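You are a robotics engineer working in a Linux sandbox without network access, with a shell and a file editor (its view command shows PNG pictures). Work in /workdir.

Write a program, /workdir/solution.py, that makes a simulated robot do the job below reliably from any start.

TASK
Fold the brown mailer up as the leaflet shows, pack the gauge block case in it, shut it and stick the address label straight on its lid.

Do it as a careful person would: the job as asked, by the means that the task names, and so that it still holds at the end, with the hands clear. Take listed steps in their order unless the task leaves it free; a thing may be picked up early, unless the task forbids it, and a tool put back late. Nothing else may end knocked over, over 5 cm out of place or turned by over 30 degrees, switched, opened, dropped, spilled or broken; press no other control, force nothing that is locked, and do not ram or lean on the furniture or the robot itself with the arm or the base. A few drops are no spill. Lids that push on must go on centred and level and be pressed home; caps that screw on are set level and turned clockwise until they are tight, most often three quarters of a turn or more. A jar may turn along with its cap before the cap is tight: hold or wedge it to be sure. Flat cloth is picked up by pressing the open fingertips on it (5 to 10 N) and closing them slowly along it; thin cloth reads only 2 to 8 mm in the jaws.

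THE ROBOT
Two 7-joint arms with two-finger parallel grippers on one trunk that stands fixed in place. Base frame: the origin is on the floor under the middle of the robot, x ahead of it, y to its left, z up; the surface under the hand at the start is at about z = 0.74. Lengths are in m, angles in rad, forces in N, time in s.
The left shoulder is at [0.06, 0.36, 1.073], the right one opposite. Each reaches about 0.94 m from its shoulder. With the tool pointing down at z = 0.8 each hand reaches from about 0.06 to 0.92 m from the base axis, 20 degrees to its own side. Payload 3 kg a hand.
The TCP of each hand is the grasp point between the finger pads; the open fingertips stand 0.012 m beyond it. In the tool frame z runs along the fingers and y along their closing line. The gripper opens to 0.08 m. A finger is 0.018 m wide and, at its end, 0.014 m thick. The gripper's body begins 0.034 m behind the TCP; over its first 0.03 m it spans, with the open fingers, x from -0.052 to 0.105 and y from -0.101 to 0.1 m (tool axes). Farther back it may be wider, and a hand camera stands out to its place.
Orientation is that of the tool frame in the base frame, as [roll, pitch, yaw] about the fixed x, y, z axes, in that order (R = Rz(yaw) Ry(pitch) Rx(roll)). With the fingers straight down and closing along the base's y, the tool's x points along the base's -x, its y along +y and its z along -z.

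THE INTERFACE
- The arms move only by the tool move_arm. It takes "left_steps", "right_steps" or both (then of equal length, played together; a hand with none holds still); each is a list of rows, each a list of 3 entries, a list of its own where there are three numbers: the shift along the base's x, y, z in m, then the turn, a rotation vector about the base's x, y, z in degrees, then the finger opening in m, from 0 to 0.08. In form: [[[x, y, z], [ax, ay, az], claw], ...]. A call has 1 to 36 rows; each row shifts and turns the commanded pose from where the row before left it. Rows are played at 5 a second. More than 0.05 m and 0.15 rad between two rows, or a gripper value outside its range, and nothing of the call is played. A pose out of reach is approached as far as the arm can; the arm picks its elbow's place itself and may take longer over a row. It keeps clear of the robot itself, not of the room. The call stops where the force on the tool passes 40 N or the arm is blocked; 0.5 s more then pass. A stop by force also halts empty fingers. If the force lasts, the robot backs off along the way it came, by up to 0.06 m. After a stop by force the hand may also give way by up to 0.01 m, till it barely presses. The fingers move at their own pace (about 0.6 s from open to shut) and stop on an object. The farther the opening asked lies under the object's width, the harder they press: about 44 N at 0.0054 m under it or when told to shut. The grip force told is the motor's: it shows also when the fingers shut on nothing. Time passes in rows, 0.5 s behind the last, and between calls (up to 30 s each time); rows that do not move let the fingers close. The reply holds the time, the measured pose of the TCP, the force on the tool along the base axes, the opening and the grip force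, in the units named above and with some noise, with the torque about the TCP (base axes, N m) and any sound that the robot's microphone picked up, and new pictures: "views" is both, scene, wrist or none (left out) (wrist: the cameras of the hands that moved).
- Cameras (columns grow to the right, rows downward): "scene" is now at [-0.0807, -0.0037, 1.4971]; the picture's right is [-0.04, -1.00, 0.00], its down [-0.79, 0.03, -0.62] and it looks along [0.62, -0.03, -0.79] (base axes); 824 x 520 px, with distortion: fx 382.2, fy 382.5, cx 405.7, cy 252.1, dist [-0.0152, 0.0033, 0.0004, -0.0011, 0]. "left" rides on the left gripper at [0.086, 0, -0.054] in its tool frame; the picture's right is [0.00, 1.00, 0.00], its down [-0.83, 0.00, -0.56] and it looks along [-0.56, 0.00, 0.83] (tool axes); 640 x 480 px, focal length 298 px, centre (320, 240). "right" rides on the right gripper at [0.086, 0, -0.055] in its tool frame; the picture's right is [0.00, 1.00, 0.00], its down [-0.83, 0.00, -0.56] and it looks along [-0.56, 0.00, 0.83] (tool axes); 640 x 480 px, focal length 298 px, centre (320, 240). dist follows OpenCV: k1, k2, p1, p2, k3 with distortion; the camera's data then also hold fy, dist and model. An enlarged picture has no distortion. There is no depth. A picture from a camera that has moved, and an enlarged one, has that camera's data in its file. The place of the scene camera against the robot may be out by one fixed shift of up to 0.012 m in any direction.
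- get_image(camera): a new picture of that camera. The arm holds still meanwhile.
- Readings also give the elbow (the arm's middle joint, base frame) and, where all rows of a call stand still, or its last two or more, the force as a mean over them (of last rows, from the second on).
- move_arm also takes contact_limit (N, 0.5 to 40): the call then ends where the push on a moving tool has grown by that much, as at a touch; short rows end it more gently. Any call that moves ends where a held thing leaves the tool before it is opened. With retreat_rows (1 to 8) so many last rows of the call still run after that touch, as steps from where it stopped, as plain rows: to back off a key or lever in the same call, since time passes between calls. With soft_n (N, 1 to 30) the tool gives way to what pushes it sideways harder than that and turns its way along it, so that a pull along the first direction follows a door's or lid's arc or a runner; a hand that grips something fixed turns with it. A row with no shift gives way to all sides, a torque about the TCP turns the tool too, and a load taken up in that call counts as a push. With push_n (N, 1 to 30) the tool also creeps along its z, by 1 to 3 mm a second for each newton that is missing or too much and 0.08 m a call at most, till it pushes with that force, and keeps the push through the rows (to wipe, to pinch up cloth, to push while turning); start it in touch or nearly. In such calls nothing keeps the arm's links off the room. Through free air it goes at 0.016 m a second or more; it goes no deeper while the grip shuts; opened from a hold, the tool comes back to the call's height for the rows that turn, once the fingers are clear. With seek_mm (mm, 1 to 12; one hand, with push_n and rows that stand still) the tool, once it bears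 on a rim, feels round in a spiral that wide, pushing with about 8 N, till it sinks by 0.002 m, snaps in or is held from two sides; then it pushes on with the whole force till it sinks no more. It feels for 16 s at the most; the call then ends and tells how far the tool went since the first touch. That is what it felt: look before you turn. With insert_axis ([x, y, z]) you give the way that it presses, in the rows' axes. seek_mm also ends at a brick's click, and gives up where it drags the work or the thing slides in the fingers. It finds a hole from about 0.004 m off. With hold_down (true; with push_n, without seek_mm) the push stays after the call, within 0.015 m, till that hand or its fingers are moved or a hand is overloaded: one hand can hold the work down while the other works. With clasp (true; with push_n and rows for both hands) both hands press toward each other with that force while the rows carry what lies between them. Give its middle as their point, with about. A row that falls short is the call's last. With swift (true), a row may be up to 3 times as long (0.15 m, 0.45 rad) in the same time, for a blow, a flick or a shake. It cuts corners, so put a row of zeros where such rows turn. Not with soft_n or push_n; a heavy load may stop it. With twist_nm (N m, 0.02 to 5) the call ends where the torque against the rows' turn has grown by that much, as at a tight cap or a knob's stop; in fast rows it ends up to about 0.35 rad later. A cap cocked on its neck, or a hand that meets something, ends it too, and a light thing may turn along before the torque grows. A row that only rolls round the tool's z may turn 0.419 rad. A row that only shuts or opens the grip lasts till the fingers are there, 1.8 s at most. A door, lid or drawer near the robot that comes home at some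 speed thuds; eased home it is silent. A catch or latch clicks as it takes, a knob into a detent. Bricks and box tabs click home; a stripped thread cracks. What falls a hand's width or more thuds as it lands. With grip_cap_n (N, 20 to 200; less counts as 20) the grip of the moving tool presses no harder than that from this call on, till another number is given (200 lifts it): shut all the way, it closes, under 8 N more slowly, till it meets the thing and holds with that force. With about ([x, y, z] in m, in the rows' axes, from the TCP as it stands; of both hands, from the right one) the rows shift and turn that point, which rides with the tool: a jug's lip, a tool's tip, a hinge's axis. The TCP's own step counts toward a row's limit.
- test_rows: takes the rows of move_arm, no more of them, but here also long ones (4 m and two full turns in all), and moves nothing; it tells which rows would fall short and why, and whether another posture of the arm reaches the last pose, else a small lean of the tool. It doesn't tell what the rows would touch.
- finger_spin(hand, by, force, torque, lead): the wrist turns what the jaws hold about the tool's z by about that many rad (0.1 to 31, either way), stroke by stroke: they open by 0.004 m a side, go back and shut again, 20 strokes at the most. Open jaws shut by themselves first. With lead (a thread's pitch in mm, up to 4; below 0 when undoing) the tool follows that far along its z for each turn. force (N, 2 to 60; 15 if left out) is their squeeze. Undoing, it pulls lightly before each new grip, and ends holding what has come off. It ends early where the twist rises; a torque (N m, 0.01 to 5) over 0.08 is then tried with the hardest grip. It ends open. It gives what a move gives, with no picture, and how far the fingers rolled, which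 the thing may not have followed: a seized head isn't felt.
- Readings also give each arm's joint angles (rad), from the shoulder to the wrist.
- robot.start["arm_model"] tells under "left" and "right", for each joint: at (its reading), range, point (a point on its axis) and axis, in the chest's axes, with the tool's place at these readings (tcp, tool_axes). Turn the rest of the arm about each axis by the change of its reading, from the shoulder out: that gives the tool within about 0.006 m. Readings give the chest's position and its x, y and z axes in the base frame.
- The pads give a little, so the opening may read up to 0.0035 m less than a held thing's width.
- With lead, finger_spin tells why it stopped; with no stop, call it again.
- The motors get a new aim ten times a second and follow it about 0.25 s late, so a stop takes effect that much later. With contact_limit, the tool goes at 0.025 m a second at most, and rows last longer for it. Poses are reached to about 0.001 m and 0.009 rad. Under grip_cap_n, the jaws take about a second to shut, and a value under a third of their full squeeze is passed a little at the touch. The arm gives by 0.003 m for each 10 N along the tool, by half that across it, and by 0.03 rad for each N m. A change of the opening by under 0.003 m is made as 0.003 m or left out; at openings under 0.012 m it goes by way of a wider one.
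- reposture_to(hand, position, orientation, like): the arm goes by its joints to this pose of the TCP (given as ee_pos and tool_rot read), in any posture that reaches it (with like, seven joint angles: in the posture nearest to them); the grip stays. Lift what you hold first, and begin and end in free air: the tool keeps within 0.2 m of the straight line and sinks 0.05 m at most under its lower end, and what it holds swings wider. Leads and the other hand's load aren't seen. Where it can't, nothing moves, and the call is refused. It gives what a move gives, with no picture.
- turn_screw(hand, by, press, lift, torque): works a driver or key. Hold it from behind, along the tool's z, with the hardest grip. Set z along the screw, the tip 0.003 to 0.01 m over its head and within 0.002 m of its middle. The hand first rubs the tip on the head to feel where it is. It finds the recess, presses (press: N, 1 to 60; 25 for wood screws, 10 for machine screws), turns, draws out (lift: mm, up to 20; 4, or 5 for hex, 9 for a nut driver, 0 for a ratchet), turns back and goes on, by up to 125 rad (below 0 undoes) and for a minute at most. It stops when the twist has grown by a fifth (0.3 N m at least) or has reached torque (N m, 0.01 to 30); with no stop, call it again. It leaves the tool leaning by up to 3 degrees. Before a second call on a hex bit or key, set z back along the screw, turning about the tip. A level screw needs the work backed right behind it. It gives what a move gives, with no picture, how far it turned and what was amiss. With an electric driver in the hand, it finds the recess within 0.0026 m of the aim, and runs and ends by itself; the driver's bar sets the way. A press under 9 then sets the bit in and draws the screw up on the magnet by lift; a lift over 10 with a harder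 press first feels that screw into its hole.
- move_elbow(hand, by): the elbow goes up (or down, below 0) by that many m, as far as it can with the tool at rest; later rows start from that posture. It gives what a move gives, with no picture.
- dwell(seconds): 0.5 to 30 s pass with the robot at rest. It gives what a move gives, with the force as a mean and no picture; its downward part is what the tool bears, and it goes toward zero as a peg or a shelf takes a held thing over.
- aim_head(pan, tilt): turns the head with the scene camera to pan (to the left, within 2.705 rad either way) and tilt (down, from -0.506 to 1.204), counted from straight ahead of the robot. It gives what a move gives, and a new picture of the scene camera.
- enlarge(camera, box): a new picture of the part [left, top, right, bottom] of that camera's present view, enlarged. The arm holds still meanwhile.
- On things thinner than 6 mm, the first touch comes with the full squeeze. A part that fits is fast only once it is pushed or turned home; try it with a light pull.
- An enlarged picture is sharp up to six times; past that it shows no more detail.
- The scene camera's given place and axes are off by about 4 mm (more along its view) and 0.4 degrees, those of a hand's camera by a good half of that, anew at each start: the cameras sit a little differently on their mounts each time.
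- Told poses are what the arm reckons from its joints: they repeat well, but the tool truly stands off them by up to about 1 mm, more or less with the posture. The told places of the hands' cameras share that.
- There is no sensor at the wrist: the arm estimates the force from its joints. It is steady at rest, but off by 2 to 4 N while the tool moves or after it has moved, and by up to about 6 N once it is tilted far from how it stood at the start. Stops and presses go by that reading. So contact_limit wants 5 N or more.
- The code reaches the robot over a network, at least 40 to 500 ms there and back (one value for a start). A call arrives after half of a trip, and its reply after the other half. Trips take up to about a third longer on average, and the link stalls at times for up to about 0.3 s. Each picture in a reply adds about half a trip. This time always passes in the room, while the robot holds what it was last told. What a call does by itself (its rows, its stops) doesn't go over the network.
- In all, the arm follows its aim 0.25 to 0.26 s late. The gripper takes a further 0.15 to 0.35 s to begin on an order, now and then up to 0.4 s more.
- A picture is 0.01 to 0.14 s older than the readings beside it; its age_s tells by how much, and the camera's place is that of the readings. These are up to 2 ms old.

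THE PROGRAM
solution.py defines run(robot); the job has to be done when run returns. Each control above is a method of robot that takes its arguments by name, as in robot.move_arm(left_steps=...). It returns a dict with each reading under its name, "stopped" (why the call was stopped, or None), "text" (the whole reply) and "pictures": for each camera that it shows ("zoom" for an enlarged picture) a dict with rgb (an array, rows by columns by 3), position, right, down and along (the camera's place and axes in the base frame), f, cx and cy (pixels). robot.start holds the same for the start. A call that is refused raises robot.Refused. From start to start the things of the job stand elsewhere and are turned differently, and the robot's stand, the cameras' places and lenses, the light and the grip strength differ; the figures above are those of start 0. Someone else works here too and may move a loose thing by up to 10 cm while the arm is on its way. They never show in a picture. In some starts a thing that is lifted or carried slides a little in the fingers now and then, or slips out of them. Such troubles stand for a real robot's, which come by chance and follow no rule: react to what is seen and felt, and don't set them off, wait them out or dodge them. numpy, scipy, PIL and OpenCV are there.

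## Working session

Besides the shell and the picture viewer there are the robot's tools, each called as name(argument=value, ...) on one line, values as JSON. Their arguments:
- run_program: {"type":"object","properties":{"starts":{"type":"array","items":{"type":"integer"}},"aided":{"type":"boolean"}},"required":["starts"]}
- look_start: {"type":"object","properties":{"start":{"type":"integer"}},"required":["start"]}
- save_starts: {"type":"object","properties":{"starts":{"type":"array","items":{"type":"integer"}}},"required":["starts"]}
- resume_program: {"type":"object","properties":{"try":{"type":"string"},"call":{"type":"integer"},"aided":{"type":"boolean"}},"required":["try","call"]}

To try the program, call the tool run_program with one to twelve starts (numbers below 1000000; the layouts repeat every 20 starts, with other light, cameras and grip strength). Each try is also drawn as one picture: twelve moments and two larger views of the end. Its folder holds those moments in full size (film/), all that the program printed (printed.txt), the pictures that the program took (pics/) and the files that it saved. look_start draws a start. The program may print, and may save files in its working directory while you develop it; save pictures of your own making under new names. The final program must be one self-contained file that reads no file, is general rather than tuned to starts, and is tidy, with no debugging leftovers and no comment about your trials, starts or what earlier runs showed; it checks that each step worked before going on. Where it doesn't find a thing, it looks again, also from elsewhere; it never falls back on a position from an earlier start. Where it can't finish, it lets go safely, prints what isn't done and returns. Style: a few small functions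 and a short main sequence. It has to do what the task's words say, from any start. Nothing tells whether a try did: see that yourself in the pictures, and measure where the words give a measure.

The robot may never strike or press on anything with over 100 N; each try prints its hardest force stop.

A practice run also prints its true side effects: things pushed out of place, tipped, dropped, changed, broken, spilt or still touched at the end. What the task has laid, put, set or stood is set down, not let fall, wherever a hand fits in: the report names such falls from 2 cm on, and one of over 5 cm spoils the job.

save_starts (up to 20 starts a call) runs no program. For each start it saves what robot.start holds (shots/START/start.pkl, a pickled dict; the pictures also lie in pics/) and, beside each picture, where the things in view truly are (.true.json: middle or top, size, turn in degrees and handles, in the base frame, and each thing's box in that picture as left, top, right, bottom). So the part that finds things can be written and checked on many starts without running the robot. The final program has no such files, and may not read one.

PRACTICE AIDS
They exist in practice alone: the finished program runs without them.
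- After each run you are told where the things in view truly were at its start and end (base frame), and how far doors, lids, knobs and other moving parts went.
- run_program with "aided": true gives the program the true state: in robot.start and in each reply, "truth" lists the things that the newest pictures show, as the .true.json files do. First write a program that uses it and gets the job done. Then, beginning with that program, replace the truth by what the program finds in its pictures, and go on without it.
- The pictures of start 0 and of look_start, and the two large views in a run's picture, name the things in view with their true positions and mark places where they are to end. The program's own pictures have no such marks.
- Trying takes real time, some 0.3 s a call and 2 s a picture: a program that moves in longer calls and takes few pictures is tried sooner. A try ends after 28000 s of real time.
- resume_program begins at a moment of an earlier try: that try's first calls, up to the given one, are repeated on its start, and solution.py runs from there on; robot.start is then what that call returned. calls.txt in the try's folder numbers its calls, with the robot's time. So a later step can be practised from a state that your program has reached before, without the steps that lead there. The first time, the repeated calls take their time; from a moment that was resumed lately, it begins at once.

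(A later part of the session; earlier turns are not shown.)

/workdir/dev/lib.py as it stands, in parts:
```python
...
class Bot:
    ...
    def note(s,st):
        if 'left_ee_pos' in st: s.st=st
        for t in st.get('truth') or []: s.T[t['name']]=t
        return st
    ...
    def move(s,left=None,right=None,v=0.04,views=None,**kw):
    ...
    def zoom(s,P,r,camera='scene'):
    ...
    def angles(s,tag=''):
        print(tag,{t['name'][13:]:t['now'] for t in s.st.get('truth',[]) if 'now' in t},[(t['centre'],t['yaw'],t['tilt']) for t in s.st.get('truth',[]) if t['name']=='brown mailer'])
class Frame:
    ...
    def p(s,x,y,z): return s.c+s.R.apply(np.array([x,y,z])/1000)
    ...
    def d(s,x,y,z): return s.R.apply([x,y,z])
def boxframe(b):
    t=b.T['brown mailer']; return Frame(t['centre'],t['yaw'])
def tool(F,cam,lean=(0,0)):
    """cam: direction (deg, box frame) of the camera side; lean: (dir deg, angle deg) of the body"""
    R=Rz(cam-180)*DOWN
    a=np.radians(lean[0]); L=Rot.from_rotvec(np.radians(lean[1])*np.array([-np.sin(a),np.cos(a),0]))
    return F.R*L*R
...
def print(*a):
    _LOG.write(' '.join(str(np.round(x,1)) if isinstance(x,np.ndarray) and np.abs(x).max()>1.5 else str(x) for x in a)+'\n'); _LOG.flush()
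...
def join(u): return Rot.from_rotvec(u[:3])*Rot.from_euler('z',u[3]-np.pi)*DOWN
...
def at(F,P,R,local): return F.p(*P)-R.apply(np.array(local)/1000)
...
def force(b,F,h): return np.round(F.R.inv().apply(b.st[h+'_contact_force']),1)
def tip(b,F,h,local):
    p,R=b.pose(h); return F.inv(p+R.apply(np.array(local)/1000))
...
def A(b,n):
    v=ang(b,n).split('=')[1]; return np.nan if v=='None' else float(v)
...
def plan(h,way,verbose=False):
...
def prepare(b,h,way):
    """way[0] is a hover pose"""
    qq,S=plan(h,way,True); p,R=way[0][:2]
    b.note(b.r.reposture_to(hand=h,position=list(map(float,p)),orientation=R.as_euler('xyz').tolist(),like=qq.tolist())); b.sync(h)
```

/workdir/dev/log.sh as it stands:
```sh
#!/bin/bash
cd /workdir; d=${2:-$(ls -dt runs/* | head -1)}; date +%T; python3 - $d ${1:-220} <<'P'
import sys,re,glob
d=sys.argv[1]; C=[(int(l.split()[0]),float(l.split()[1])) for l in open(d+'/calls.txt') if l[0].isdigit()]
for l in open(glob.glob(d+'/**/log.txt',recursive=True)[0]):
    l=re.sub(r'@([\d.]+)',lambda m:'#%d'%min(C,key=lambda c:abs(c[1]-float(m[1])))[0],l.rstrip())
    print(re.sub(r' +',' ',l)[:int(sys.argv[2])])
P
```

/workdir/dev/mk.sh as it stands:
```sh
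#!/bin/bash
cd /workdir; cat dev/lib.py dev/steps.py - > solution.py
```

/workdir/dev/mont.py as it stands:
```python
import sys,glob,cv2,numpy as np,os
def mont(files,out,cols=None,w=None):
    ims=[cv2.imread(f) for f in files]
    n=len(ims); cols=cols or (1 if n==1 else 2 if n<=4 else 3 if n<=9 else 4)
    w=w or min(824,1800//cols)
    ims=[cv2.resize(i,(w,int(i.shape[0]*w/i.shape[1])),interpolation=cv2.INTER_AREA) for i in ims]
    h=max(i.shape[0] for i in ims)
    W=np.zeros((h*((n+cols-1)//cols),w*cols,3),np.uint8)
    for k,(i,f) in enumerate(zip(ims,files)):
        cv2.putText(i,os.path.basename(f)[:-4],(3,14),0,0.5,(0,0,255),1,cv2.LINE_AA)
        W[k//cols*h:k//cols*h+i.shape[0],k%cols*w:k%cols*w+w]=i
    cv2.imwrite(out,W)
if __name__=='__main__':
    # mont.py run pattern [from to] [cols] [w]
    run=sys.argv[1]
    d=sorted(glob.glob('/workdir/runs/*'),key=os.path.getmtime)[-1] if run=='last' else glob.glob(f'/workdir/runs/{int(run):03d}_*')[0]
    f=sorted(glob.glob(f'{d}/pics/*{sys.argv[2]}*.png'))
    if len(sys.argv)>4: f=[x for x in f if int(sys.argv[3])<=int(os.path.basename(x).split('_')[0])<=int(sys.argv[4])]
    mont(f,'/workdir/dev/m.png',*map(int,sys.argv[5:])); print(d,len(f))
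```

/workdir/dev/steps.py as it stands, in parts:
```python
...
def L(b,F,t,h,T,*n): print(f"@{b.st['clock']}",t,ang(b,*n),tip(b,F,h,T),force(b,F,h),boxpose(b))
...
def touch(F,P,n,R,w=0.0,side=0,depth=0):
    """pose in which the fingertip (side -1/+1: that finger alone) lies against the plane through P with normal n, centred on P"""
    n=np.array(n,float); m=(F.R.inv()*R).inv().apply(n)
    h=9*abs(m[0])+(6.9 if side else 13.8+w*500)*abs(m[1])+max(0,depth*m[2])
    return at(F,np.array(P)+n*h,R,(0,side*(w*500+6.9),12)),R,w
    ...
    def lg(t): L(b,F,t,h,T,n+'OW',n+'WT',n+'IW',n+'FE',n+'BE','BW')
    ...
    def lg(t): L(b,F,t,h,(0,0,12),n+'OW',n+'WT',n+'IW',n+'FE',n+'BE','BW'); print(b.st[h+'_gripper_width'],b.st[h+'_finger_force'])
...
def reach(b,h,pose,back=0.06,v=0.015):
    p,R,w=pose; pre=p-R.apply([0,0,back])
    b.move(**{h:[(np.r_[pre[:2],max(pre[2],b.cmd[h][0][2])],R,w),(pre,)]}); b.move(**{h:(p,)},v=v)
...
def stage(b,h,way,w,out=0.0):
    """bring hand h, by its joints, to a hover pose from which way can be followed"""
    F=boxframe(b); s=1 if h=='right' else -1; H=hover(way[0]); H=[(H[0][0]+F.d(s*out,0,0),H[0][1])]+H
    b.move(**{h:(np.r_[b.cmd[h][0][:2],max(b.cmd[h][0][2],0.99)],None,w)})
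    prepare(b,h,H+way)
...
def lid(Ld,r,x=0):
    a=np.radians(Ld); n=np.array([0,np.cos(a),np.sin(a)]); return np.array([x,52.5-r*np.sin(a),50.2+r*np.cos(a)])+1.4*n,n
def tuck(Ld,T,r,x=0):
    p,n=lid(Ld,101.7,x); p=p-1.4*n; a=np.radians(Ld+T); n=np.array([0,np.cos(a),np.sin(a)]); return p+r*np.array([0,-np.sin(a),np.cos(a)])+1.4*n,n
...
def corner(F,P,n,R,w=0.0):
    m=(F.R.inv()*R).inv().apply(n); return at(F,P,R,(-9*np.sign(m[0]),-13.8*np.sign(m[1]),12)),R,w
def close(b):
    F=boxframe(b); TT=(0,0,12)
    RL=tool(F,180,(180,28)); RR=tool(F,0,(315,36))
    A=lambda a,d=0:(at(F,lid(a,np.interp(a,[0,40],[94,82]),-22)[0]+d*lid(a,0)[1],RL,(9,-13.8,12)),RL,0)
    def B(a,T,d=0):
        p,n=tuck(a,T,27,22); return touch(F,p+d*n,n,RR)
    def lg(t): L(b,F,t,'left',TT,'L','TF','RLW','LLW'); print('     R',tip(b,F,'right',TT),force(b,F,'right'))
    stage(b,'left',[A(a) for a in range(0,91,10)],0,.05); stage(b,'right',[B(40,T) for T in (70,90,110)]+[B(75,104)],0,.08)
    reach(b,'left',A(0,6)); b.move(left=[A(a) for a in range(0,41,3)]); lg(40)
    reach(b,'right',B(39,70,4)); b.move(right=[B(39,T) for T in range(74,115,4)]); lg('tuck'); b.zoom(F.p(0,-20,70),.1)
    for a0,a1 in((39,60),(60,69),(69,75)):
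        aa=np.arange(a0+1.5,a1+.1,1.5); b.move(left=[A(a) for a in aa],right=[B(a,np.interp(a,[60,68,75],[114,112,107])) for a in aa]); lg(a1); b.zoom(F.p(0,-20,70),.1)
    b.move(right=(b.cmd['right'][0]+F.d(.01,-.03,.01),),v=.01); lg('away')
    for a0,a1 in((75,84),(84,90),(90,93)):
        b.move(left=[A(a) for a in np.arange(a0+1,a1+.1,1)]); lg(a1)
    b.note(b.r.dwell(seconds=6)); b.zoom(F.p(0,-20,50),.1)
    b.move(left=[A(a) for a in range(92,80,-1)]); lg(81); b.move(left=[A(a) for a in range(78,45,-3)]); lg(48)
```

resume_program(try="063_start0", call=319, aided=true)

```text
start 0: the program crashed; ended at 668 s after 6 calls; force stops 0; side effects: gauge block case was let fall 3 cm into its place; picture: runs/064_start0/film.png
truly, at the start (base frame, m): brown mailer middle [0.465, -0.039, 0.741], turned -104.0 degrees; gauge block case middle [0.558, -0.265, 0.752], turned -106.0 degrees; brown mailer inside top [0.469, -0.04, 0.743], turned -104.0 degrees; address label middle [0.559, 0.198, 0.815], turned -59.0 degrees; label feeder middle [0.596, 0.221, 0.777], turned -59.0 degrees; brown mailer left inner wall middle [0.506, 0.124, 0.741], turned to 0.0 degrees (shut 90.0, open 0.0); brown mailer right wall top middle [0.43, -0.176, 0.741], turned to 0.0 degrees (shut 90.0, open 0.0); brown mailer right inner wall middle [0.424, -0.202, 0.741], turned to 0.0 degrees (shut 90.0, open 0.0); brown mailer right back ear middle [0.512, -0.162, 0.741], turned to 0.0 degrees (shut 90.0, open 0.0); brown mailer left wall top middle [0.499, 0.097, 0.741], turned to 0.0 degrees (shut 90.0, open 0.0); brown mailer right outer wall middle [0.437, -0.149, 0.741], turned to -0.0 degrees (shut 90.0, open 0.0); brown mailer left outer wall middle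 [0.492, 0.07, 0.741], turned to -0.0 degrees (shut 90.0, open 0.0); small round plug gauge middle [0.48, -0.407, 0.786], turned -90.0 degrees; brown mailer right lid wing middle [0.591, -0.169, 0.741], turned to 0.0 degrees (shut 90.0, open 0.0); brown mailer left back ear middle [0.564, 0.046, 0.741], turned to 0.0 degrees (shut 90.0, open 0.0); brown mailer right front ear middle [0.365, -0.125, 0.741], turned to -0.0 degrees (shut 90.0, open 0.0)
truly, at the end (base frame, m): brown mailer middle [0.458, -0.028, 0.741], turned -90.0 degrees; gauge block case middle [0.469, -0.028, 0.755], turned -95.0 degrees; brown mailer inside top [0.462, -0.028, 0.743], turned -90.0 degrees; address label middle [0.506, 0.189, 0.741], turned -58.0 degrees; brown mailer tuck flap middle [0.49, -0.028, 0.897], turned to 74.6 degrees (shut 90.0, open 0.0); brown mailer left lid wing middle [0.493, 0.049, 0.842], turned to 91.1 degrees (shut 90.0, open 0.0); brown mailer lid middle [0.511, -0.028, 0.841], turned to 1.0 degrees (shut 90.0, open 0.0); brown mailer right lid wing middle [0.493, -0.104, 0.842], turned to 92.6 degrees (shut 90.0, open 0.0); brown mailer left wall top middle [0.458, 0.057, 0.791], turned to 85.7 degrees (shut 90.0, open 0.0); brown mailer left back ear middle [0.488, 0.057, 0.765], turned to 89.4 degrees (shut 90.0, open 0.0); brown mailer right wall top middle [0.458, -0.113, 0.791], turned to 88.5 degrees (shut 90.0, open 0.0); brown mailer left inner wall middle [0.458, 0.053, 0.767], turned to 93.4 degrees (shut 90.0, open 0.0); brown mailer left outer wall middle [0.458, 0.061, 0.766], turned to 89.4 degrees (shut 90.0, open 0.0); brown mailer back wall middle [0.511, -0.028, 0.766], turned to 89.6 degrees (shut 90.0, open 0.0); brown mailer left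 front ear middle [0.428, 0.057, 0.765], turned to 89.4 degrees (shut 90.0, open 0.0); brown mailer right outer wall middle [0.458, -0.117, 0.766], turned to 89.4 degrees (shut 90.0, open 0.0)
truly, parts that move: brown mailer left inner wall turns from 90 (shut) to 0 (open) degrees: 0 at the start, 0 to 93.4 on the way, 93.4 at the end; brown mailer right wall top turns from 90 (shut) to 0 (open) degrees: 0 at the start, 0 to 88.5 on the way, 88.5 at the end; brown mailer right inner wall turns from 90 (shut) to 0 (open) degrees: 0 at the start, 0 to 90.7 on the way, 90.7 at the end; brown mailer right back ear turns from 90 (shut) to 0 (open) degrees: 0 at the start, 0 to 0 on the way, 0 at the end; brown mailer left wall top turns from 90 (shut) to 0 (open) degrees: 0 at the start, 0 to 85.8 on the way, 85.7 at the end; brown mailer right outer wall turns from 90 (shut) to 0 (open) degrees: -0 at the start, -0 to 89.4 on the way, 89.4 at the end; brown mailer left outer wall turns from 90 (shut) to 0 (open) degrees: -0 at the start, -0 to 89.4 on the way, 89.4 at the end; brown mailer right lid wing turns from 90 (shut) to 0 (open) degrees: 0 at the start, 0 to 92.6 on the way, 92.6 at the end
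Traceback (most recent call last):
  File "solution.py", line 475, in run
    z(); close(b); F=boxframe(b); b.move(right=(F.p(200,-20,250),),left=(F.p(-200,20,250),)); z(); L(b,boxframe(b),'end','left',(0,0,0))
         ~~~~~^^^
  File "solution.py", line 463, in close
    stage(b,'left',[A(a) for a in range(0,91,10)],0,.05); stage(b,'right',[B(40,T) for T in (70,90,110)]+[B(75,104)],0,.08)
                                                          ~~~~~^^^^^^^^^^^^^^^^^^^^^^^^^^^^^^^^^^^^^^^^^^^^^^^^^^^^^^^^^^^^
  File "solution.py", line 400, in stage
    prepare(b,h,H+way)
    ~~~~~~~^^^^^^^^^^^
  File "solution.py", line 223, in prepare
    b.note(b.r.reposture_to(hand=h,position=list(map(float,p)),orientation=R.as_euler('xyz').tolist(),like=qq.tolist())); b.sync(h)
           ~~~~~~~~~~~~~~~~^^^^^^^^^^^^^^^^^^^^^^^^^^^^^^^^^^^^^^^^^^^^^^^^^^^^^^^^^^^^^^^^^^^^^^^^^^^^^^^^^^^^^^^^^^^^
Refused: it found no way there; nothing moved
```

```bash
cd /workdir; dev/log.sh; python3 dev/mont.py last zoom
```

```text
16:26:45
 LLW=91 LWT=86 L=1 RFE=89 RIW=91 RLW=93 ROW=89 RWT=88 TF=75 ([0.458, -0.028, 0.741], -90.0, 0)
plan left [-1.03, 1.13, 1.59, 2.28, -0.99, 0.86, -0.47] [1.95, 2.15, 1.83, 1.76] [-0.61, 1.12, 1.08, 2.29, -1.48, 0.44, -0.05]
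plan right [-1.76, 0.97, 1.91, 2.92, -1.55, 0.5, -0.09] [0.38, 1.3, 2.05, 2.09] [-0.78, 1.02, 1.14, 2.58, -2.45, 0.65, 0.75]
/workdir/runs/064_start0 1
```

```bash
cd /workdir; python3 - <<'E'
s=open('dev/steps.py').read()
s=s.replace("RR=tool(F,0,(315,36))","RR=tool(F,0,(322,33))").replace("stage(b,'left',[A(a) for a in range(0,91,10)],0,.05); stage(b,'right',[B(40,T) for T in (70,90,110)]+[B(75,104)],0,.08)","stage(b,'left',[A(a) for a in range(0,91,10)],0,.05); prepare(b,'right',[(F.p(130,-10,190),RR)]+[B(40,T) for T in (70,90,110)]+[B(75,104)])")
open('dev/steps.py','w').write(s)
E
dev/mk.sh <<'E'
def run(robot):
    b=Bot(robot); z=lambda:(b.zoom(np.array([.46,-.03,.82]),0.17),b.angles())
    z(); close(b); F=boxframe(b); b.move(right=(F.p(150,0,200),),left=(F.p(-150,20,220),)); z(); L(b,boxframe(b),'end','left',(0,0,0))
E
```

```text
(no output)
```

resume_program(try="063_start0", call=319, aided=true)

```text
start 0: the program crashed; ended at 697 s after 21 calls; force stops 1, the hardest at 42 N; side effects: mailer lid is still touched; gauge block case was let fall 3 cm into its place; picture: runs/065_start0/film.png
truly, at the start (base frame, m): brown mailer middle [0.465, -0.039, 0.741], turned -104.0 degrees; gauge block case middle [0.558, -0.265, 0.752], turned -106.0 degrees; brown mailer inside top [0.469, -0.04, 0.743], turned -104.0 degrees; address label middle [0.559, 0.198, 0.815], turned -59.0 degrees; label feeder middle [0.596, 0.221, 0.777], turned -59.0 degrees; brown mailer left inner wall middle [0.506, 0.124, 0.741], turned to 0.0 degrees (shut 90.0, open 0.0); brown mailer right wall top middle [0.43, -0.176, 0.741], turned to 0.0 degrees (shut 90.0, open 0.0); brown mailer right inner wall middle [0.424, -0.202, 0.741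], turned to 0.0 degrees (shut 90.0, open 0.0); brown mailer right back ear middle [0.512, -0.162, 0.741], turned to 0.0 degrees (shut 90.0, open 0.0); brown mailer left wall top middle [0.499, 0.097, 0.741], turned to 0.0 degrees (shut 90.0, open 0.0); brown mailer right outer wall middle [0.437, -0.149, 0.741], turned to -0.0 degrees (shut 90.0, open 0.0); brown mailer left outer wall middle [0.492, 0.07, 0.741], turned to -0.0 degrees (shut 90.0, open 0.0); small round plug gauge middle [0.48, -0.407, 0.786], turned -90.0 degrees; brown mailer right lid wing middle [0.591, -0.169, 0.741], turned to 0.0 degrees (shut 90.0, open 0.0); brown mailer left back ear middle [0.564, 0.046, 0.741], turned to 0.0 degrees (shut 90.0, open 0.0); brown mailer right front ear middle [0.365, -0.125, 0.741], turned to -0.0 degrees (shut 90.0, open 0.0)
truly, at the end (base frame, m): brown mailer middle [0.457, -0.025, 0.741], turned -85.0 degrees; gauge block case middle [0.469, -0.023, 0.755], turned -89.0 degrees; brown mailer inside top [0.461, -0.025, 0.743], turned -85.0 degrees; address label middle [0.506, 0.189, 0.741], turned -58.0 degrees; brown mailer lid middle [0.461, -0.025, 0.809], turned to 66.8 degrees (shut 90.0, open 0.0); brown mailer tuck flap middle [0.401, -0.03, 0.811], turned to 74.4 degrees (shut 90.0, open 0.0); brown mailer front wall middle [0.404, -0.029, 0.766], turned to 89.4 degrees (shut 90.0, open 0.0); brown mailer left lid wing middle [0.447, 0.051, 0.793], turned to 91.1 degrees (shut 90.0, open 0.0); brown mailer left wall top middle [0.45, 0.06, 0.791], turned to 85.6 degrees (shut 90.0, open 0.0); brown mailer back wall middle [0.509, -0.021, 0.766], turned to 91.6 degrees (shut 90.0, open 0.0); brown mailer left inner wall middle [0.451, 0.056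, 0.767], turned to 93.5 degrees (shut 90.0, open 0.0); brown mailer right front ear middle [0.434, -0.112, 0.765], turned to 89.4 degrees (shut 90.0, open 0.0); brown mailer left outer wall middle [0.45, 0.063, 0.766], turned to 89.4 degrees (shut 90.0, open 0.0); brown mailer left front ear middle [0.42, 0.057, 0.765], turned to 89.4 degrees (shut 90.0, open 0.0); brown mailer right lid wing middle [0.459, -0.101, 0.793], turned to 92.6 degrees (shut 90.0, open 0.0); brown mailer right wall top middle [0.464, -0.11, 0.791], turned to 88.3 degrees (shut 90.0, open 0.0)
truly, parts that move: brown mailer left inner wall turns from 90 (shut) to 0 (open) degrees: 0 at the start, 0 to 93.5 on the way, 93.5 at the end; brown mailer right wall top turns from 90 (shut) to 0 (open) degrees: 0 at the start, 0 to 88.5 on the way, 88.3 at the end; brown mailer right inner wall turns from 90 (shut) to 0 (open) degrees: 0 at the start, 0 to 90.7 on the way, 90.7 at the end; brown mailer right back ear turns from 90 (shut) to 0 (open) degrees: 0 at the start, 0 to 0 on the way, 0 at the end; brown mailer left wall top turns from 90 (shut) to 0 (open) degrees: 0 at the start, 0 to 85.7 on the way, 85.6 at the end; brown mailer right outer wall turns from 90 (shut) to 0 (open) degrees: -0 at the start, -0 to 89.4 on the way, 89.4 at the end; brown mailer left outer wall turns from 90 (shut) to 0 (open) degrees: -0 at the start, -0 to 89.4 on the way, 89.4 at the end; brown mailer right lid wing turns from 90 (shut) to 0 (open) degrees: 0 at the start, 0 to 92.6 on the way, 92.6 at the end
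Traceback (most recent call last):
  File "solution.py", line 475, in run
    z(); close(b); F=boxframe(b); b.move(right=(F.p(150,0,200),),left=(F.p(-150,20,220),)); z(); L(b,boxframe(b),'end','left',(0,0,0))
         ~~~~~^^^
  File "solution.py", line 470, in close
    b.move(left=[A(a) for a in np.arange(a0+1,a1+.1,1)]); lg(a1)
    ~~~~~~^^^^^^^^^^^^^^^^^^^^^^^^^^^^^^^^^^^^^^^^^^^^^^
  File "solution.py", line 52, in move
    if s.strict and 'held thing' not in st['stopped']: raise SystemError('stopped')
                                                       ^^^^^^^^^^^^^^^^^^^^^^^^^^^^
SystemError: stopped
```

```bash
cd /workdir; dev/log.sh; python3 dev/mont.py last zoom
```

```text
16:28:34
 LLW=91 LWT=86 L=1 RFE=89 RIW=91 RLW=93 ROW=89 RWT=88 TF=75 ([0.458, -0.028, 0.741], -90.0, 0)
plan left [-1.03, 1.13, 1.59, 2.28, -0.99, 0.86, -0.47] [1.95, 2.15, 1.83, 1.76] [-0.61, 1.12, 1.08, 2.29, -1.48, 0.44, -0.05]
plan right [-1.42, 0.79, 1.52, 2.7, -1.61, 0.32, -0.09] [1.11, 1.23, 2.15, 1.91] [-0.82, 1.08, 1.14, 2.55, -2.33, 0.6, 0.6]
#327 40 L=36.2 TF=74.4 RLW=92.6 LLW=91.1 [-14.4 15.5 120. ] [0.2 0.7 4.8] ([0.458, -0.028, 0.741], -90.0, 0)
 R [125.2 -6. 179.6] [-2.1 2.2 -0.5]
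#330 tuck L=37.3 TF=102.9 RLW=92.6 LLW=91.1 [-14.7 16.2 120.4] [0.5 1.8 2.1] ([0.462, -0.027, 0.741], -87.0, 0)
 R [ 22.3 -35.6 111.8] [-1.9 -1.5 1.2]
#332 60 L=59.5 TF=102.4 RLW=92.6 LLW=91.1 [-14.6 -4.3 97.1] [-0.9 0.6 1.5] ([0.463, -0.027, 0.741], -87.0, 0)
 R [ 22. -53.1 77.1] [-2.6 0. 4.5]
#334 69 L=64.3 TF=101.1 RLW=92.6 LLW=91.1 [-14.1 -8.3 88.9] [-0.4 4.4 9.5] ([0.463, -0.027, 0.741], -87.0, 0)
 R [ 22.2 -57.2 60.6] [-2. 0.3 4.1]
#336 75 L=64.4 TF=100.1 RLW=92.6 LLW=91.1 [-14.3 -9.4 86.3] [-1.9 6.2 25.9] ([0.463, -0.027, 0.741], -87.0, 0)
 R [ 21.9 -60.4 50.2] [ 0.2 -0.1 5.8]
#338 away L=64.8 TF=96.8 RLW=92.6 LLW=91.1 [-14.3 -9.5 85.8] [-1.5 6.8 24. ] ([0.463, -0.027, 0.741], -87.0, 0)
 R [ 32. -90.2 59.7] [-1.5 3.8 -0.1]
 >> stops so far: 1, the hardest at 42 N
STOPPED stopped in row 7 (left hand): the force on the tool passed its limit at 42 N (the readings
 >> stops so far: 1, the hardest at 42 N
/workdir/runs/065_start0 5
```

```bash
cd /workdir; python3 - <<'E'
s=open('dev/steps.py').read()
s=s.replace("""    reach(b,'left',A(0,6)); b.move(left=[A(a) for a in range(0,41,3)]); lg(40)
    reach(b,'right',B(39,70,4)); b.move(right=[B(39,T) for T in range(74,115,4)]); lg('tuck'); b.zoom(F.p(0,-20,70),.1)
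""","""    K=lambda d:(at(F,lid(0,80,-15)[0]+d*lid(0,0)[1],RL,(9,-13.8,12)),RL,0)
    reach(b,'left',K(6)); b.move(left=K(-2),v=.004)
    reach(b,'right',B(1,70,4))
    for a0,a1 in((70,130),(130,155),(155,170),(170,180)):
        b.move(right=[B(1,T) for T in range(a0+5,a1+1,5)]); lg(a1)
    b.note(b.r.dwell(seconds=6)); b.zoom(F.p(0,20,120),.1)
    b.move(right=[B(1,T) for T in range(172,90,-8)]+[(F.p(60,-60,170),)]); lg('rest')
    b.move(left=[K(3),A(0,2)]+[A(a) for a in range(0,41,3)]); lg(40)
    reach(b,'right',B(39,98,4)); b.move(right=[B(39,T) for T in range(102,115,4)]); lg('tuck'); b.zoom(F.p(0,-20,70),.1)
""").replace("[(F.p(130,-10,190),RR)]+[B(40,T)","[(F.p(130,-10,190),RR),B(1,70),B(1,170)]+[B(40,T)")
open('dev/steps.py','w').write(s)
E
dev/mk.sh <<'E'
def run(robot):
    b=Bot(robot); z=lambda:(b.zoom(np.array([.46,-.03,.82]),0.17),b.angles())
    z(); close(b); F=boxframe(b); b.move(right=(F.p(150,0,200),),left=(F.p(-150,20,220),)); z(); L(b,boxframe(b),'end','left',(0,0,0))
E
```

```text
(no output)
```

resume_program(try="063_start0", call=319, aided=true)

```text
start 0: the program ran to its end; ended at 737 s after 38 calls; force stops 0; side effects: gauge block case was let fall 3 cm into its place; picture: runs/066_start0/film.png
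truly, at the start (base frame, m): brown mailer middle [0.465, -0.039, 0.741], turned -104.0 degrees; gauge block case middle [0.558, -0.265, 0.752], turned -106.0 degrees; brown mailer inside top [0.469, -0.04, 0.743], turned -104.0 degrees; address label middle [0.559, 0.198, 0.815], turned -59.0 degrees; label feeder middle [0.596, 0.221, 0.777], turned -59.0 degrees; brown mailer left inner wall middle [0.506, 0.124, 0.741], turned to 0.0 degrees (shut 90.0, open 0.0); brown mailer right wall top middle [0.43, -0.176, 0.741], turned to 0.0 degrees (shut 90.0, open 0.0); brown mailer right inner wall middle [0.424, -0.202, 0.741], turned to 0.0 degrees (shut 90.0, open 0.0); brown mailer right back ear middle [0.512, -0.162, 0.741], turned to 0.0 degrees (shut 90.0, open 0.0); brown mailer left wall top middle [0.499, 0.097, 0.741], turned to 0.0 degrees (shut 90.0, open 0.0); brown mailer right outer wall middle [0.437, -0.149, 0.741], turned to -0.0 degrees (shut 90.0, open 0.0); brown mailer left outer wall middle [0.492, 0.07, 0.741], turned to -0.0 degrees (shut 90.0, open 0.0); small round plug gauge middle [0.48, -0.407, 0.786], turned -90.0 degrees; brown mailer right lid wing middle [0.591, -0.169, 0.741], turned to 0.0 degrees (shut 90.0, open 0.0); brown mailer left back ear middle [0.564, 0.046, 0.741], turned to 0.0 degrees (shut 90.0, open 0.0); brown mailer right front ear middle [0.365, -0.125, 0.741], turned to -0.0 degrees (shut 90.0, open 0.0)
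truly, at the end (base frame, m): brown mailer middle [0.463, -0.033, 0.741], turned -80.0 degrees; gauge block case middle [0.476, -0.035, 0.755], turned -80.0 degrees; brown mailer inside top [0.467, -0.032, 0.743], turned -80.0 degrees; address label middle [0.506, 0.189, 0.741], turned -58.0 degrees; brown mailer right lid wing middle [0.481, -0.107, 0.818], turned to 92.5 degrees (shut 90.0, open 0.0); brown mailer left lid wing middle [0.455, 0.044, 0.818], turned to 91.0 degrees (shut 90.0, open 0.0); brown mailer right wall top middle [0.478, -0.117, 0.791], turned to 88.3 degrees (shut 90.0, open 0.0); brown mailer tuck flap middle [0.429, -0.039, 0.857], turned to 73.4 degrees (shut 90.0, open 0.0); brown mailer left wall top middle [0.448, 0.051, 0.791], turned to 85.6 degrees (shut 90.0, open 0.0); brown mailer right outer wall middle [0.478, -0.12, 0.766], turned to 89.4 degrees (shut 90.0, open 0.0); brown mailer right inner wall middle [0.477, -0.113, 0.767], turned to 90.9 degrees (shut 90.0, open 0.0); brown mailer lid middle [0.481, -0.029, 0.828], turned to 42.0 degrees (shut 90.0, open 0.0); brown mailer right front ear middle [0.448, -0.122, 0.764], turned to 89.4 degrees (shut 90.0, open 0.0); brown mailer left outer wall middle [0.448, 0.055, 0.766], turned to 89.4 degrees (shut 90.0, open 0.0); brown mailer left inner wall middle [0.449, 0.048, 0.767], turned to 93.6 degrees (shut 90.0, open 0.0); brown mailer left front ear middle [0.419, 0.046, 0.764], turned to 89.4 degrees (shut 90.0, open 0.0)
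truly, parts that move: brown mailer left inner wall turns from 90 (shut) to 0 (open) degrees: 0 at the start, 0 to 93.6 on the way, 93.6 at the end; brown mailer right wall top turns from 90 (shut) to 0 (open) degrees: 0 at the start, 0 to 88.5 on the way, 88.3 at the end; brown mailer right inner wall turns from 90 (shut) to 0 (open) degrees: 0 at the start, 0 to 90.9 on the way, 90.9 at the end; brown mailer right back ear turns from 90 (shut) to 0 (open) degrees: 0 at the start, 0 to 0 on the way, 0 at the end; brown mailer left wall top turns from 90 (shut) to 0 (open) degrees: 0 at the start, 0 to 85.7 on the way, 85.6 at the end; brown mailer right outer wall turns from 90 (shut) to 0 (open) degrees: -0 at the start, -0 to 89.4 on the way, 89.4 at the end; brown mailer left outer wall turns from 90 (shut) to 0 (open) degrees: -0 at the start, -0 to 89.4 on the way, 89.4 at the end; brown mailer right lid wing turns from 90 (shut) to 0 (open) degrees: 0 at the start, 0 to 92.6 on the way, 92.5 at the end
```

```bash
cd /workdir; dev/log.sh; python3 dev/mont.py last zoom
```

```text
16:31:18
 LLW=91 LWT=86 L=1 RFE=89 RIW=91 RLW=93 ROW=89 RWT=88 TF=75 ([0.458, -0.028, 0.741], -90.0, 0)
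plan left [-1.03, 1.13, 1.59, 2.28, -0.99, 0.86, -0.47] [1.95, 2.15, 1.83, 1.76] [-0.61, 1.12, 1.08, 2.29, -1.48, 0.44, -0.05]
plan right [-1.42, 0.79, 1.52, 2.7, -1.61, 0.32, -0.09] [1.11, 1.23, 2.05, 1.99] [-0.8, 1.05, 1.13, 2.55, -2.33, 0.58, 0.63]
#330 130 L=5.7 TF=117.1 RLW=92.6 LLW=91.1 [ -7.1 65.8 134.7] [-0.6 0.1 1.9] ([0.458, -0.028, 0.741], -90.0, 0)
 R [ 22.4 23.5 147. ] [ 0.5 0.1 15.7]
#331 155 L=4.6 TF=140.7 RLW=92.6 LLW=91.1 [ -7.1 66. 135.1] [-0.1 1.9 3. ] ([0.46, -0.029, 0.741], -89.0, 0)
 R [ 22.5 25.3 141.5] [-0.7 -1.6 12.7]
#332 170 L=4.2 TF=168.0 RLW=92.6 LLW=91.1 [ -7.4 66.4 135.4] [0. 2.5 3.4] ([0.46, -0.029, 0.741], -89.0, 0)
 R [ 21.9 30.6 129. ] [-1.4 -2.9 5.7]
#333 180 L=4.6 TF=163.4 RLW=92.6 LLW=91.1 [ -7.4 66.1 135.2] [-1.3 2.5 3.6] ([0.465, -0.035, 0.741], -81.0, 0)
 R [ 21.7 35.5 126.2] [-0.9 -2.2 4.5]
#336 rest L=4.1 TF=95.0 RLW=92.6 LLW=91.1 [ -7.1 65.6 134.6] [-0.2 1.1 1.7] ([0.465, -0.035, 0.741], -81.0, 0)
 R [ 54.9 -55.9 160.2] [-2.5 3.5 2.1]
#337 40 L=36.6 TF=94.9 RLW=92.6 LLW=91.1 [-14.4 15.6 120.1] [0. 0.7 4.9] ([0.464, -0.034, 0.741], -81.0, 0)
 R [ 54.6 -55.6 160. ] [-1.9 3.1 1.2]
#340 tuck L=36.6 TF=99.0 RLW=92.6 LLW=91.1 [-14.3 15.8 119.9] [-0.2 0.3 3.4] ([0.463, -0.034, 0.741], -80.0, 0)
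 R [ 21.7 -35.2 111.6] [-2. 0.3 3.9]
#342 60 L=57.8 TF=99.1 RLW=92.6 LLW=91.1 [-13.4 -3.8 97. ] [0.6 0.9 4.9] ([0.463, -0.033, 0.741], -80.0, 0)
 R [ 22.1 -52.8 76.1] [0.1 1.9 1.9]
#344 69 L=64.3 TF=98.0 RLW=92.6 LLW=91.1 [-13.4 -9. 87.5] [0.8 2.6 9.9] ([0.463, -0.033, 0.741], -80.0, 0)
 R [ 22.1 -57.6 60.1] [0.2 2.2 2.6]
#346 75 L=64.4 TF=97.9 RLW=92.6 LLW=91.1 [-13.2 -9.8 85.2] [ 4.6 6.6 24.2] ([0.463, -0.033, 0.741], -80.0, 0)
 R [ 22.4 -60.4 50.5] [0.4 0.8 4.3]
#348 away L=64.8 TF=94.4 RLW=92.6 LLW=91.0 [-13.3 -10.1 84.7] [ 3.9 5.8 22.9] ([0.463, -0.033, 0.741], -80.0, 0)
 R [ 31.9 -89.8 58.8] [-0.7 2.6 -0.7]
#349 84 L=81.5 TF=72.1 RLW=92.6 LLW=91.0 [-13.6 -15.8 65.6] [-0.7 -0.5 7.5] ([0.462, -0.032, 0.741], -81.0, 0)
 R [ 31.7 -89.6 59.1] [-0.8 1.8 -0.4]
#350 90 L=85.3 TF=56.6 RLW=92.6 LLW=91.0 [-13.6 -16.1 60. ] [-3.1 -0.7 15.1] ([0.462, -0.032, 0.741], -81.0, 0)
 R [ 31.6 -89.7 59.1] [-0.8 1.9 -0.3]
#351 93 L=86.0 TF=47.7 RLW=92.6 LLW=91.0 [-13.5 -16.2 59.1] [-4.4 -0.8 24. ] ([0.462, -0.032, 0.741], -81.0, 0)
 R [ 31.6 -89.8 59.2] [-0.8 1.9 -0.4]
#354 81 L=79.5 TF=64.4 RLW=92.5 LLW=91.0 [-14. -14.7 68.6] [ 0.3 -0.3 0.6] ([0.462, -0.032, 0.741], -81.0, 0)
 R [ 31.7 -89.6 59. ] [-0.8 1.9 -0.4]
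#355 48 L=52.7 TF=64.6 RLW=92.5 LLW=91.0 [-14.4 6.1 110.4] [0.1 0.1 0.5] ([0.462, -0.032, 0.741], -81.0, 0)
 R [ 31.6 -89.6 59.1] [-0.8 1.8 -0.9]
 LFE=89 LIW=94 LLW=91 LOW=89 LWT=86 L=42 RFE=89 RIW=91 RLW=92 ROW=89 RWT=88 TF=73 ([0.463, -0.033, 0.741], -80.0, 0)
#356 end [-150.8 21.5 219.6] [ 0. 0.6 -0.4] ([0.463, -0.033, 0.741], -80.0, 0)
/workdir/runs/066_start0 8
```

```bash
cd /workdir; python3 - <<'E'
s=open('dev/steps.py').read()
i=s.index('def close(b)')
s=s[:i]+'''def close(b):
    F=boxframe(b); TT=(0,0,12)
    RL=tool(F,180,(180,28)); RR=tool(F,350,(315,33))
    A=lambda a,d=0:(at(F,lid(a,np.interp(a,[0,40],[94,82]),-12)[0]+d*lid(a,0)[1],RL,(9,-13.8,12)),RL,0)
    def B(a,T,d=0):
        p,n=tuck(a,T,30,6); return corner(F,p+d*n,n,RR)
    def lg(t): L(b,F,t,'left',TT,'L','TF','RLW','LLW'); print('     R',tip(b,F,'right',TT),force(b,F,'right'))
    b.move(left=[A(0,8),A(0,2)],v=.004); b.move(left=[A(a) for a in range(0,46,3)]); lg(45)
    reach(b,'right',B(43,98,4),.03); b.move(right=[B(43,T) for T in range(102,115,4)]); lg('tuck'); b.zoom(F.p(0,-20,70),.1)
    for a0,a1 in((45,60),(60,69),(69,75)):
        aa=np.arange(a0+1.5,a1+.1,1.5); b.move(left=[A(a) for a in aa],right=[B(a-2,np.interp(a,[60,68,75],[114,112,107])) for a in aa]); lg(a1); b.zoom(F.p(0,-20,70),.1)
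    b.move(right=(b.cmd['right'][0]+F.d(.01,-.03,.01),),v=.01); lg('away')
    for a0,a1 in((75,84),(84,90),(90,94)):
        b.move(left=[A(a) for a in np.arange(a0+1,a1+.1,1)]); lg(a1)
    b.note(b.r.dwell(seconds=6)); b.zoom(F.p(0,-20,50),.1)
    b.move(left=[A(a) for a in range(92,80,-1)]); lg(81); b.move(left=[A(a) for a in range(78,45,-3)]); lg(48)
'''
open('dev/steps.py','w').write(s)
E
dev/mk.sh <<'E'
def run(robot):
    b=Bot(robot); z=lambda:(b.zoom(np.array([.46,-.03,.82]),0.17),b.angles())
    z(); close(b); F=boxframe(b); b.move(right=(F.p(150,0,200),),left=(F.p(-150,20,220),)); z(); L(b,boxframe(b),'end','left',(0,0,0))
E
```

```text
(no output)
```

resume_program(try="066_start0", call=336, aided=true)

```text
start 0: the program ran to its end; ended at 740 s after 24 calls; force stops 0; side effects: gauge block case was let fall 3 cm into its place; picture: runs/067_start0/film.png
truly, at the start (base frame, m): brown mailer middle [0.465, -0.039, 0.741], turned -104.0 degrees; gauge block case middle [0.558, -0.265, 0.752], turned -106.0 degrees; brown mailer inside top [0.469, -0.04, 0.743], turned -104.0 degrees; address label middle [0.559, 0.198, 0.815], turned -59.0 degrees; label feeder middle [0.596, 0.221, 0.777], turned -59.0 degrees; brown mailer left inner wall middle [0.506, 0.124, 0.741], turned to 0.0 degrees (shut 90.0, open 0.0); brown mailer right wall top middle [0.43, -0.176, 0.741], turned to 0.0 degrees (shut 90.0, open 0.0); brown mailer right inner wall middle [0.424, -0.202, 0.741], turned to 0.0 degrees (shut 90.0, open 0.0); brown mailer right back ear middle [0.512, -0.162, 0.741], turned to 0.0 degrees (shut 90.0, open 0.0); brown mailer left wall top middle [0.499, 0.097, 0.741], turned to 0.0 degrees (shut 90.0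, open 0.0); brown mailer right outer wall middle [0.437, -0.149, 0.741], turned to -0.0 degrees (shut 90.0, open 0.0); brown mailer left outer wall middle [0.492, 0.07, 0.741], turned to -0.0 degrees (shut 90.0, open 0.0); small round plug gauge middle [0.48, -0.407, 0.786], turned -90.0 degrees; brown mailer right lid wing middle [0.591, -0.169, 0.741], turned to 0.0 degrees (shut 90.0, open 0.0); brown mailer left back ear middle [0.564, 0.046, 0.741], turned to 0.0 degrees (shut 90.0, open 0.0); brown mailer right front ear middle [0.365, -0.125, 0.741], turned to -0.0 degrees (shut 90.0, open 0.0)
truly, at the end (base frame, m): brown mailer middle [0.465, -0.036, 0.741], turned -67.0 degrees; gauge block case middle [0.481, -0.033, 0.755], turned -62.0 degrees; brown mailer inside top [0.468, -0.035, 0.743], turned -67.0 degrees; address label middle [0.506, 0.189, 0.741], turned -58.0 degrees; brown mailer right wall top middle [0.498, -0.115, 0.791], turned to 88.3 degrees (shut 90.0, open 0.0); brown mailer right lid wing middle [0.492, -0.108, 0.789], turned to 92.5 degrees (shut 90.0, open 0.0); brown mailer left wall top middle [0.431, 0.042, 0.791], turned to 85.6 degrees (shut 90.0, open 0.0); brown mailer right outer wall middle [0.5, -0.118, 0.766], turned to 89.4 degrees (shut 90.0, open 0.0); brown mailer right inner wall middle [0.497, -0.111, 0.767], turned to 90.8 degrees (shut 90.0, open 0.0); brown mailer left lid wing middle [0.431, 0.033, 0.789], turned to 91.0 degrees (shut 90.0, open 0.0); brown mailer right front ear middle [0.471, -0.127, 0.765], turned to 89.4 degrees (shut 90.0, open 0.0); brown mailer lid middle [0.467, -0.035, 0.806], turned to 71.3 degrees (shut 90.0, open 0.0); brown mailer left outer wall middle [0.43, 0.045, 0.766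], turned to 89.4 degrees (shut 90.0, open 0.0); brown mailer left inner wall middle [0.433, 0.038, 0.767], turned to 93.5 degrees (shut 90.0, open 0.0); brown mailer tuck flap middle [0.421, -0.055, 0.8], turned to 101.4 degrees (shut 90.0, open 0.0); brown mailer left front ear middle [0.403, 0.03, 0.765], turned to 89.4 degrees (shut 90.0, open 0.0)
truly, parts that move: brown mailer left inner wall turns from 90 (shut) to 0 (open) degrees: 0 at the start, 0 to 93.5 on the way, 93.5 at the end; brown mailer right wall top turns from 90 (shut) to 0 (open) degrees: 0 at the start, 0 to 88.5 on the way, 88.3 at the end; brown mailer right inner wall turns from 90 (shut) to 0 (open) degrees: 0 at the start, 0 to 90.8 on the way, 90.8 at the end; brown mailer right back ear turns from 90 (shut) to 0 (open) degrees: 0 at the start, 0 to 0 on the way, 0 at the end; brown mailer left wall top turns from 90 (shut) to 0 (open) degrees: 0 at the start, 0 to 85.7 on the way, 85.6 at the end; brown mailer right outer wall turns from 90 (shut) to 0 (open) degrees: -0 at the start, -0 to 89.4 on the way, 89.4 at the end; brown mailer left outer wall turns from 90 (shut) to 0 (open) degrees: -0 at the start, -0 to 89.4 on the way, 89.4 at the end; brown mailer right lid wing turns from 90 (shut) to 0 (open) degrees: 0 at the start, 0 to 92.6 on the way, 92.5 at the end
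```

```bash
cd /workdir; dev/log.sh; python3 dev/mont.py last zoom
```

```text
16:33:58
 BW=91 FW=90 LIW=93 LLW=91 LOW=89 LWT=86 L=4 RFE=89 RIW=91 RLW=93 RWT=88 TF=95 ([0.465, -0.035, 0.741], -81.0, 0)
#340 45 L=42.3 TF=94.9 RLW=92.6 LLW=91.1 [ -3.6 8.6 113.6] [1.4 3.4 3.1] ([0.464, -0.035, 0.741], -81.0, 0)
 R [ 37.5 -69.5 160.1] [-1.5 3.3 1.6]
#343 tuck L=41.6 TF=109.4 RLW=92.6 LLW=91.1 [ -9.5 14.8 106.8] [-13.3 13. -13.5] ([0.462, -0.034, 0.741], -80.0, 0)
 R [ -4.4 -46.1 102.9] [ 11.6 -13.4 17.8]
#345 60 L=57.7 TF=114.0 RLW=92.6 LLW=91.0 [-4.1 -3.9 96.7] [-1.3 2.3 1.6] ([0.468, -0.036, 0.741], -68.0, 0)
 R [ 10.3 -52.1 65.7] [-0.6 2.1 1. ]
#347 69 L=66.9 TF=111.5 RLW=92.6 LLW=91.0 [ -2.9 -10.4 85.1] [ 3. -0.3 5. ] ([0.467, -0.035, 0.741], -68.0, 0)
 R [ 10.3 -56.5 51.3] [-1. 2. 0.1]
#349 75 L=72.9 TF=108.7 RLW=92.6 LLW=91.0 [ -3.6 -12.9 77. ] [2.6 1.2 4.5] ([0.467, -0.035, 0.741], -68.0, 0)
 R [ 10.1 -58.6 42.9] [-1.7 3.7 5.7]
#351 away L=73.0 TF=101.0 RLW=92.6 LLW=91.0 [ -4. -13.2 76.7] [-0.2 0.5 3.1] ([0.465, -0.036, 0.741], -67.0, 0)
 R [ 20.4 -88.7 51.2] [-2.2 0.9 -0.3]
#352 84 L=82.3 TF=96.3 RLW=92.5 LLW=91.0 [ -3.4 -15.9 64.6] [-0.1 0.2 3.6] ([0.465, -0.036, 0.741], -67.0, 0)
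 R [ 20.2 -88.6 51. ] [-2.1 0.8 -0.1]
#353 90 L=88.9 TF=94.6 RLW=92.5 LLW=91.0 [ -4.2 -15.7 56.4] [-0. -0.2 3.9] ([0.465, -0.036, 0.741], -67.0, 0)
 R [ 20.2 -88.6 51. ] [-2.1 0.8 -0.1]
#354 94 L=91.3 TF=94.4 RLW=92.5 LLW=91.0 [ -4.2 -15.6 53.7] [-1.5 0.4 12.2] ([0.465, -0.036, 0.741], -67.0, 0)
 R [ 20.2 -88.7 51.1] [-2.1 0.8 -0.1]
#357 81 L=79.8 TF=97.9 RLW=92.5 LLW=91.0 [ -3.4 -15.1 68.4] [ 0.9 -0.2 1.5] ([0.465, -0.036, 0.741], -67.0, 0)
 R [ 20.2 -88.6 51. ] [-2.1 0.8 -0.1]
#358 48 L=71.3 TF=101.4 RLW=92.5 LLW=91.0 [ -3.6 5.6 109.9] [ 0. 0.3 -0.9] ([0.465, -0.036, 0.741], -67.0, 0)
 R [ 20.2 -88.5 51. ] [-1.9 1.1 -0.4]
 LFE=89 LIW=94 LLW=91 LOW=89 LWT=86 L=71 RFE=89 RIW=91 RLW=92 ROW=89 RWT=88 TF=101 ([0.465, -0.036, 0.741], -67.0, 0)
#359 end [-150.6 19.3 219.3] [ 0.1 -0.1 1. ] ([0.465, -0.036, 0.741], -67.0, 0)
/workdir/runs/067_start0 7
```

```bash
cd /tmp; cat > /workdir/dev/ev1.py <<'E'
import sys; sys.path.insert(0,'/workdir/dev'); import geo, builtins
exec(open('/workdir/dev/lib.py').read()); exec(open('/workdir/dev/steps.py').read()); print=builtins.print
def ways(F):
    W={}
    def Q(T):
        R=tool(F,270,(270,np.interp(T,[50,128],[0,42]))); p,n=tuck(4,T,43.5,0); return at(F,p,R,(0,0,12)),R
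    W['tuck']=('right',[Q(T) for T in range(0,113,16)])
    RR=tool(F,270,(270,30)); W['guide']=('right',[touch(F,*tuck(a,108,33),RR,.05)[:2] for a in range(0,76,15)])
    RL=tool(F,90,(90,12)); W['lid']=('left',[touch(F,*lid(a,48),RL,.06)[:2] for a in range(15,91,15)])
    for c in(0,180):
        R=tool(F,c,(270,37)); W['pack%d'%c]=('right',[(F.p(0,-40,130),R),(F.p(0,0,50),R)]); W['packL%d'%c]=('left',W['pack%d'%c][1])
    return W
for x in(.40,.48,.55):
  for yaw in(-60,-30,0,15):
    F=Frame((x,-.04),yaw); print(x,yaw,' '.join(f'{k}={plan(h,w)[1].min():.2f}' for k,(h,w) in ways(F).items()))
E
python3 /workdir/dev/ev1.py
```

```text
0.4 -60 tuck=1.39 guide=1.04 lid=1.50 pack0=1.10 packL0=0.72 pack180=1.16 packL180=0.85
0.4 -30 tuck=1.48 guide=1.36 lid=1.58 pack0=1.34 packL0=0.46 pack180=1.05 packL180=0.51
0.4 0 tuck=1.56 guide=1.44 lid=1.62 pack0=1.35 packL0=0.33 pack180=1.35 packL180=0.36
0.4 15 tuck=1.60 guide=1.62 lid=1.62 pack0=1.52 packL0=0.37 pack180=1.50 packL180=0.37
0.48 -60 tuck=1.76 guide=1.62 lid=1.42 pack0=1.66 packL0=0.82 pack180=1.66 packL180=0.95
0.48 -30 tuck=1.58 guide=1.70 lid=1.51 pack0=1.65 packL0=0.48 pack180=1.16 packL180=0.54
0.48 0 tuck=1.54 guide=1.90 lid=1.55 pack0=1.76 packL0=0.24 pack180=1.75 packL180=0.28
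0.48 15 tuck=1.52 guide=1.96 lid=1.56 pack0=1.90 packL0=0.21 pack180=1.86 packL180=0.21
0.55 -60 tuck=1.59 guide=1.83 lid=1.28 pack0=1.76 packL0=0.85 pack180=1.65 packL180=0.88
0.55 -30 tuck=1.44 guide=1.82 lid=1.39 pack0=1.49 packL0=0.44 pack180=0.81 packL180=0.50
0.55 0 tuck=1.42 guide=1.86 lid=1.45 pack0=1.75 packL0=0.07 pack180=1.78 packL180=0.10
0.55 15 tuck=1.41 guide=1.84 lid=1.46 pack0=1.72 packL0=-0.10 pack180=1.78 packL180=-0.09
```

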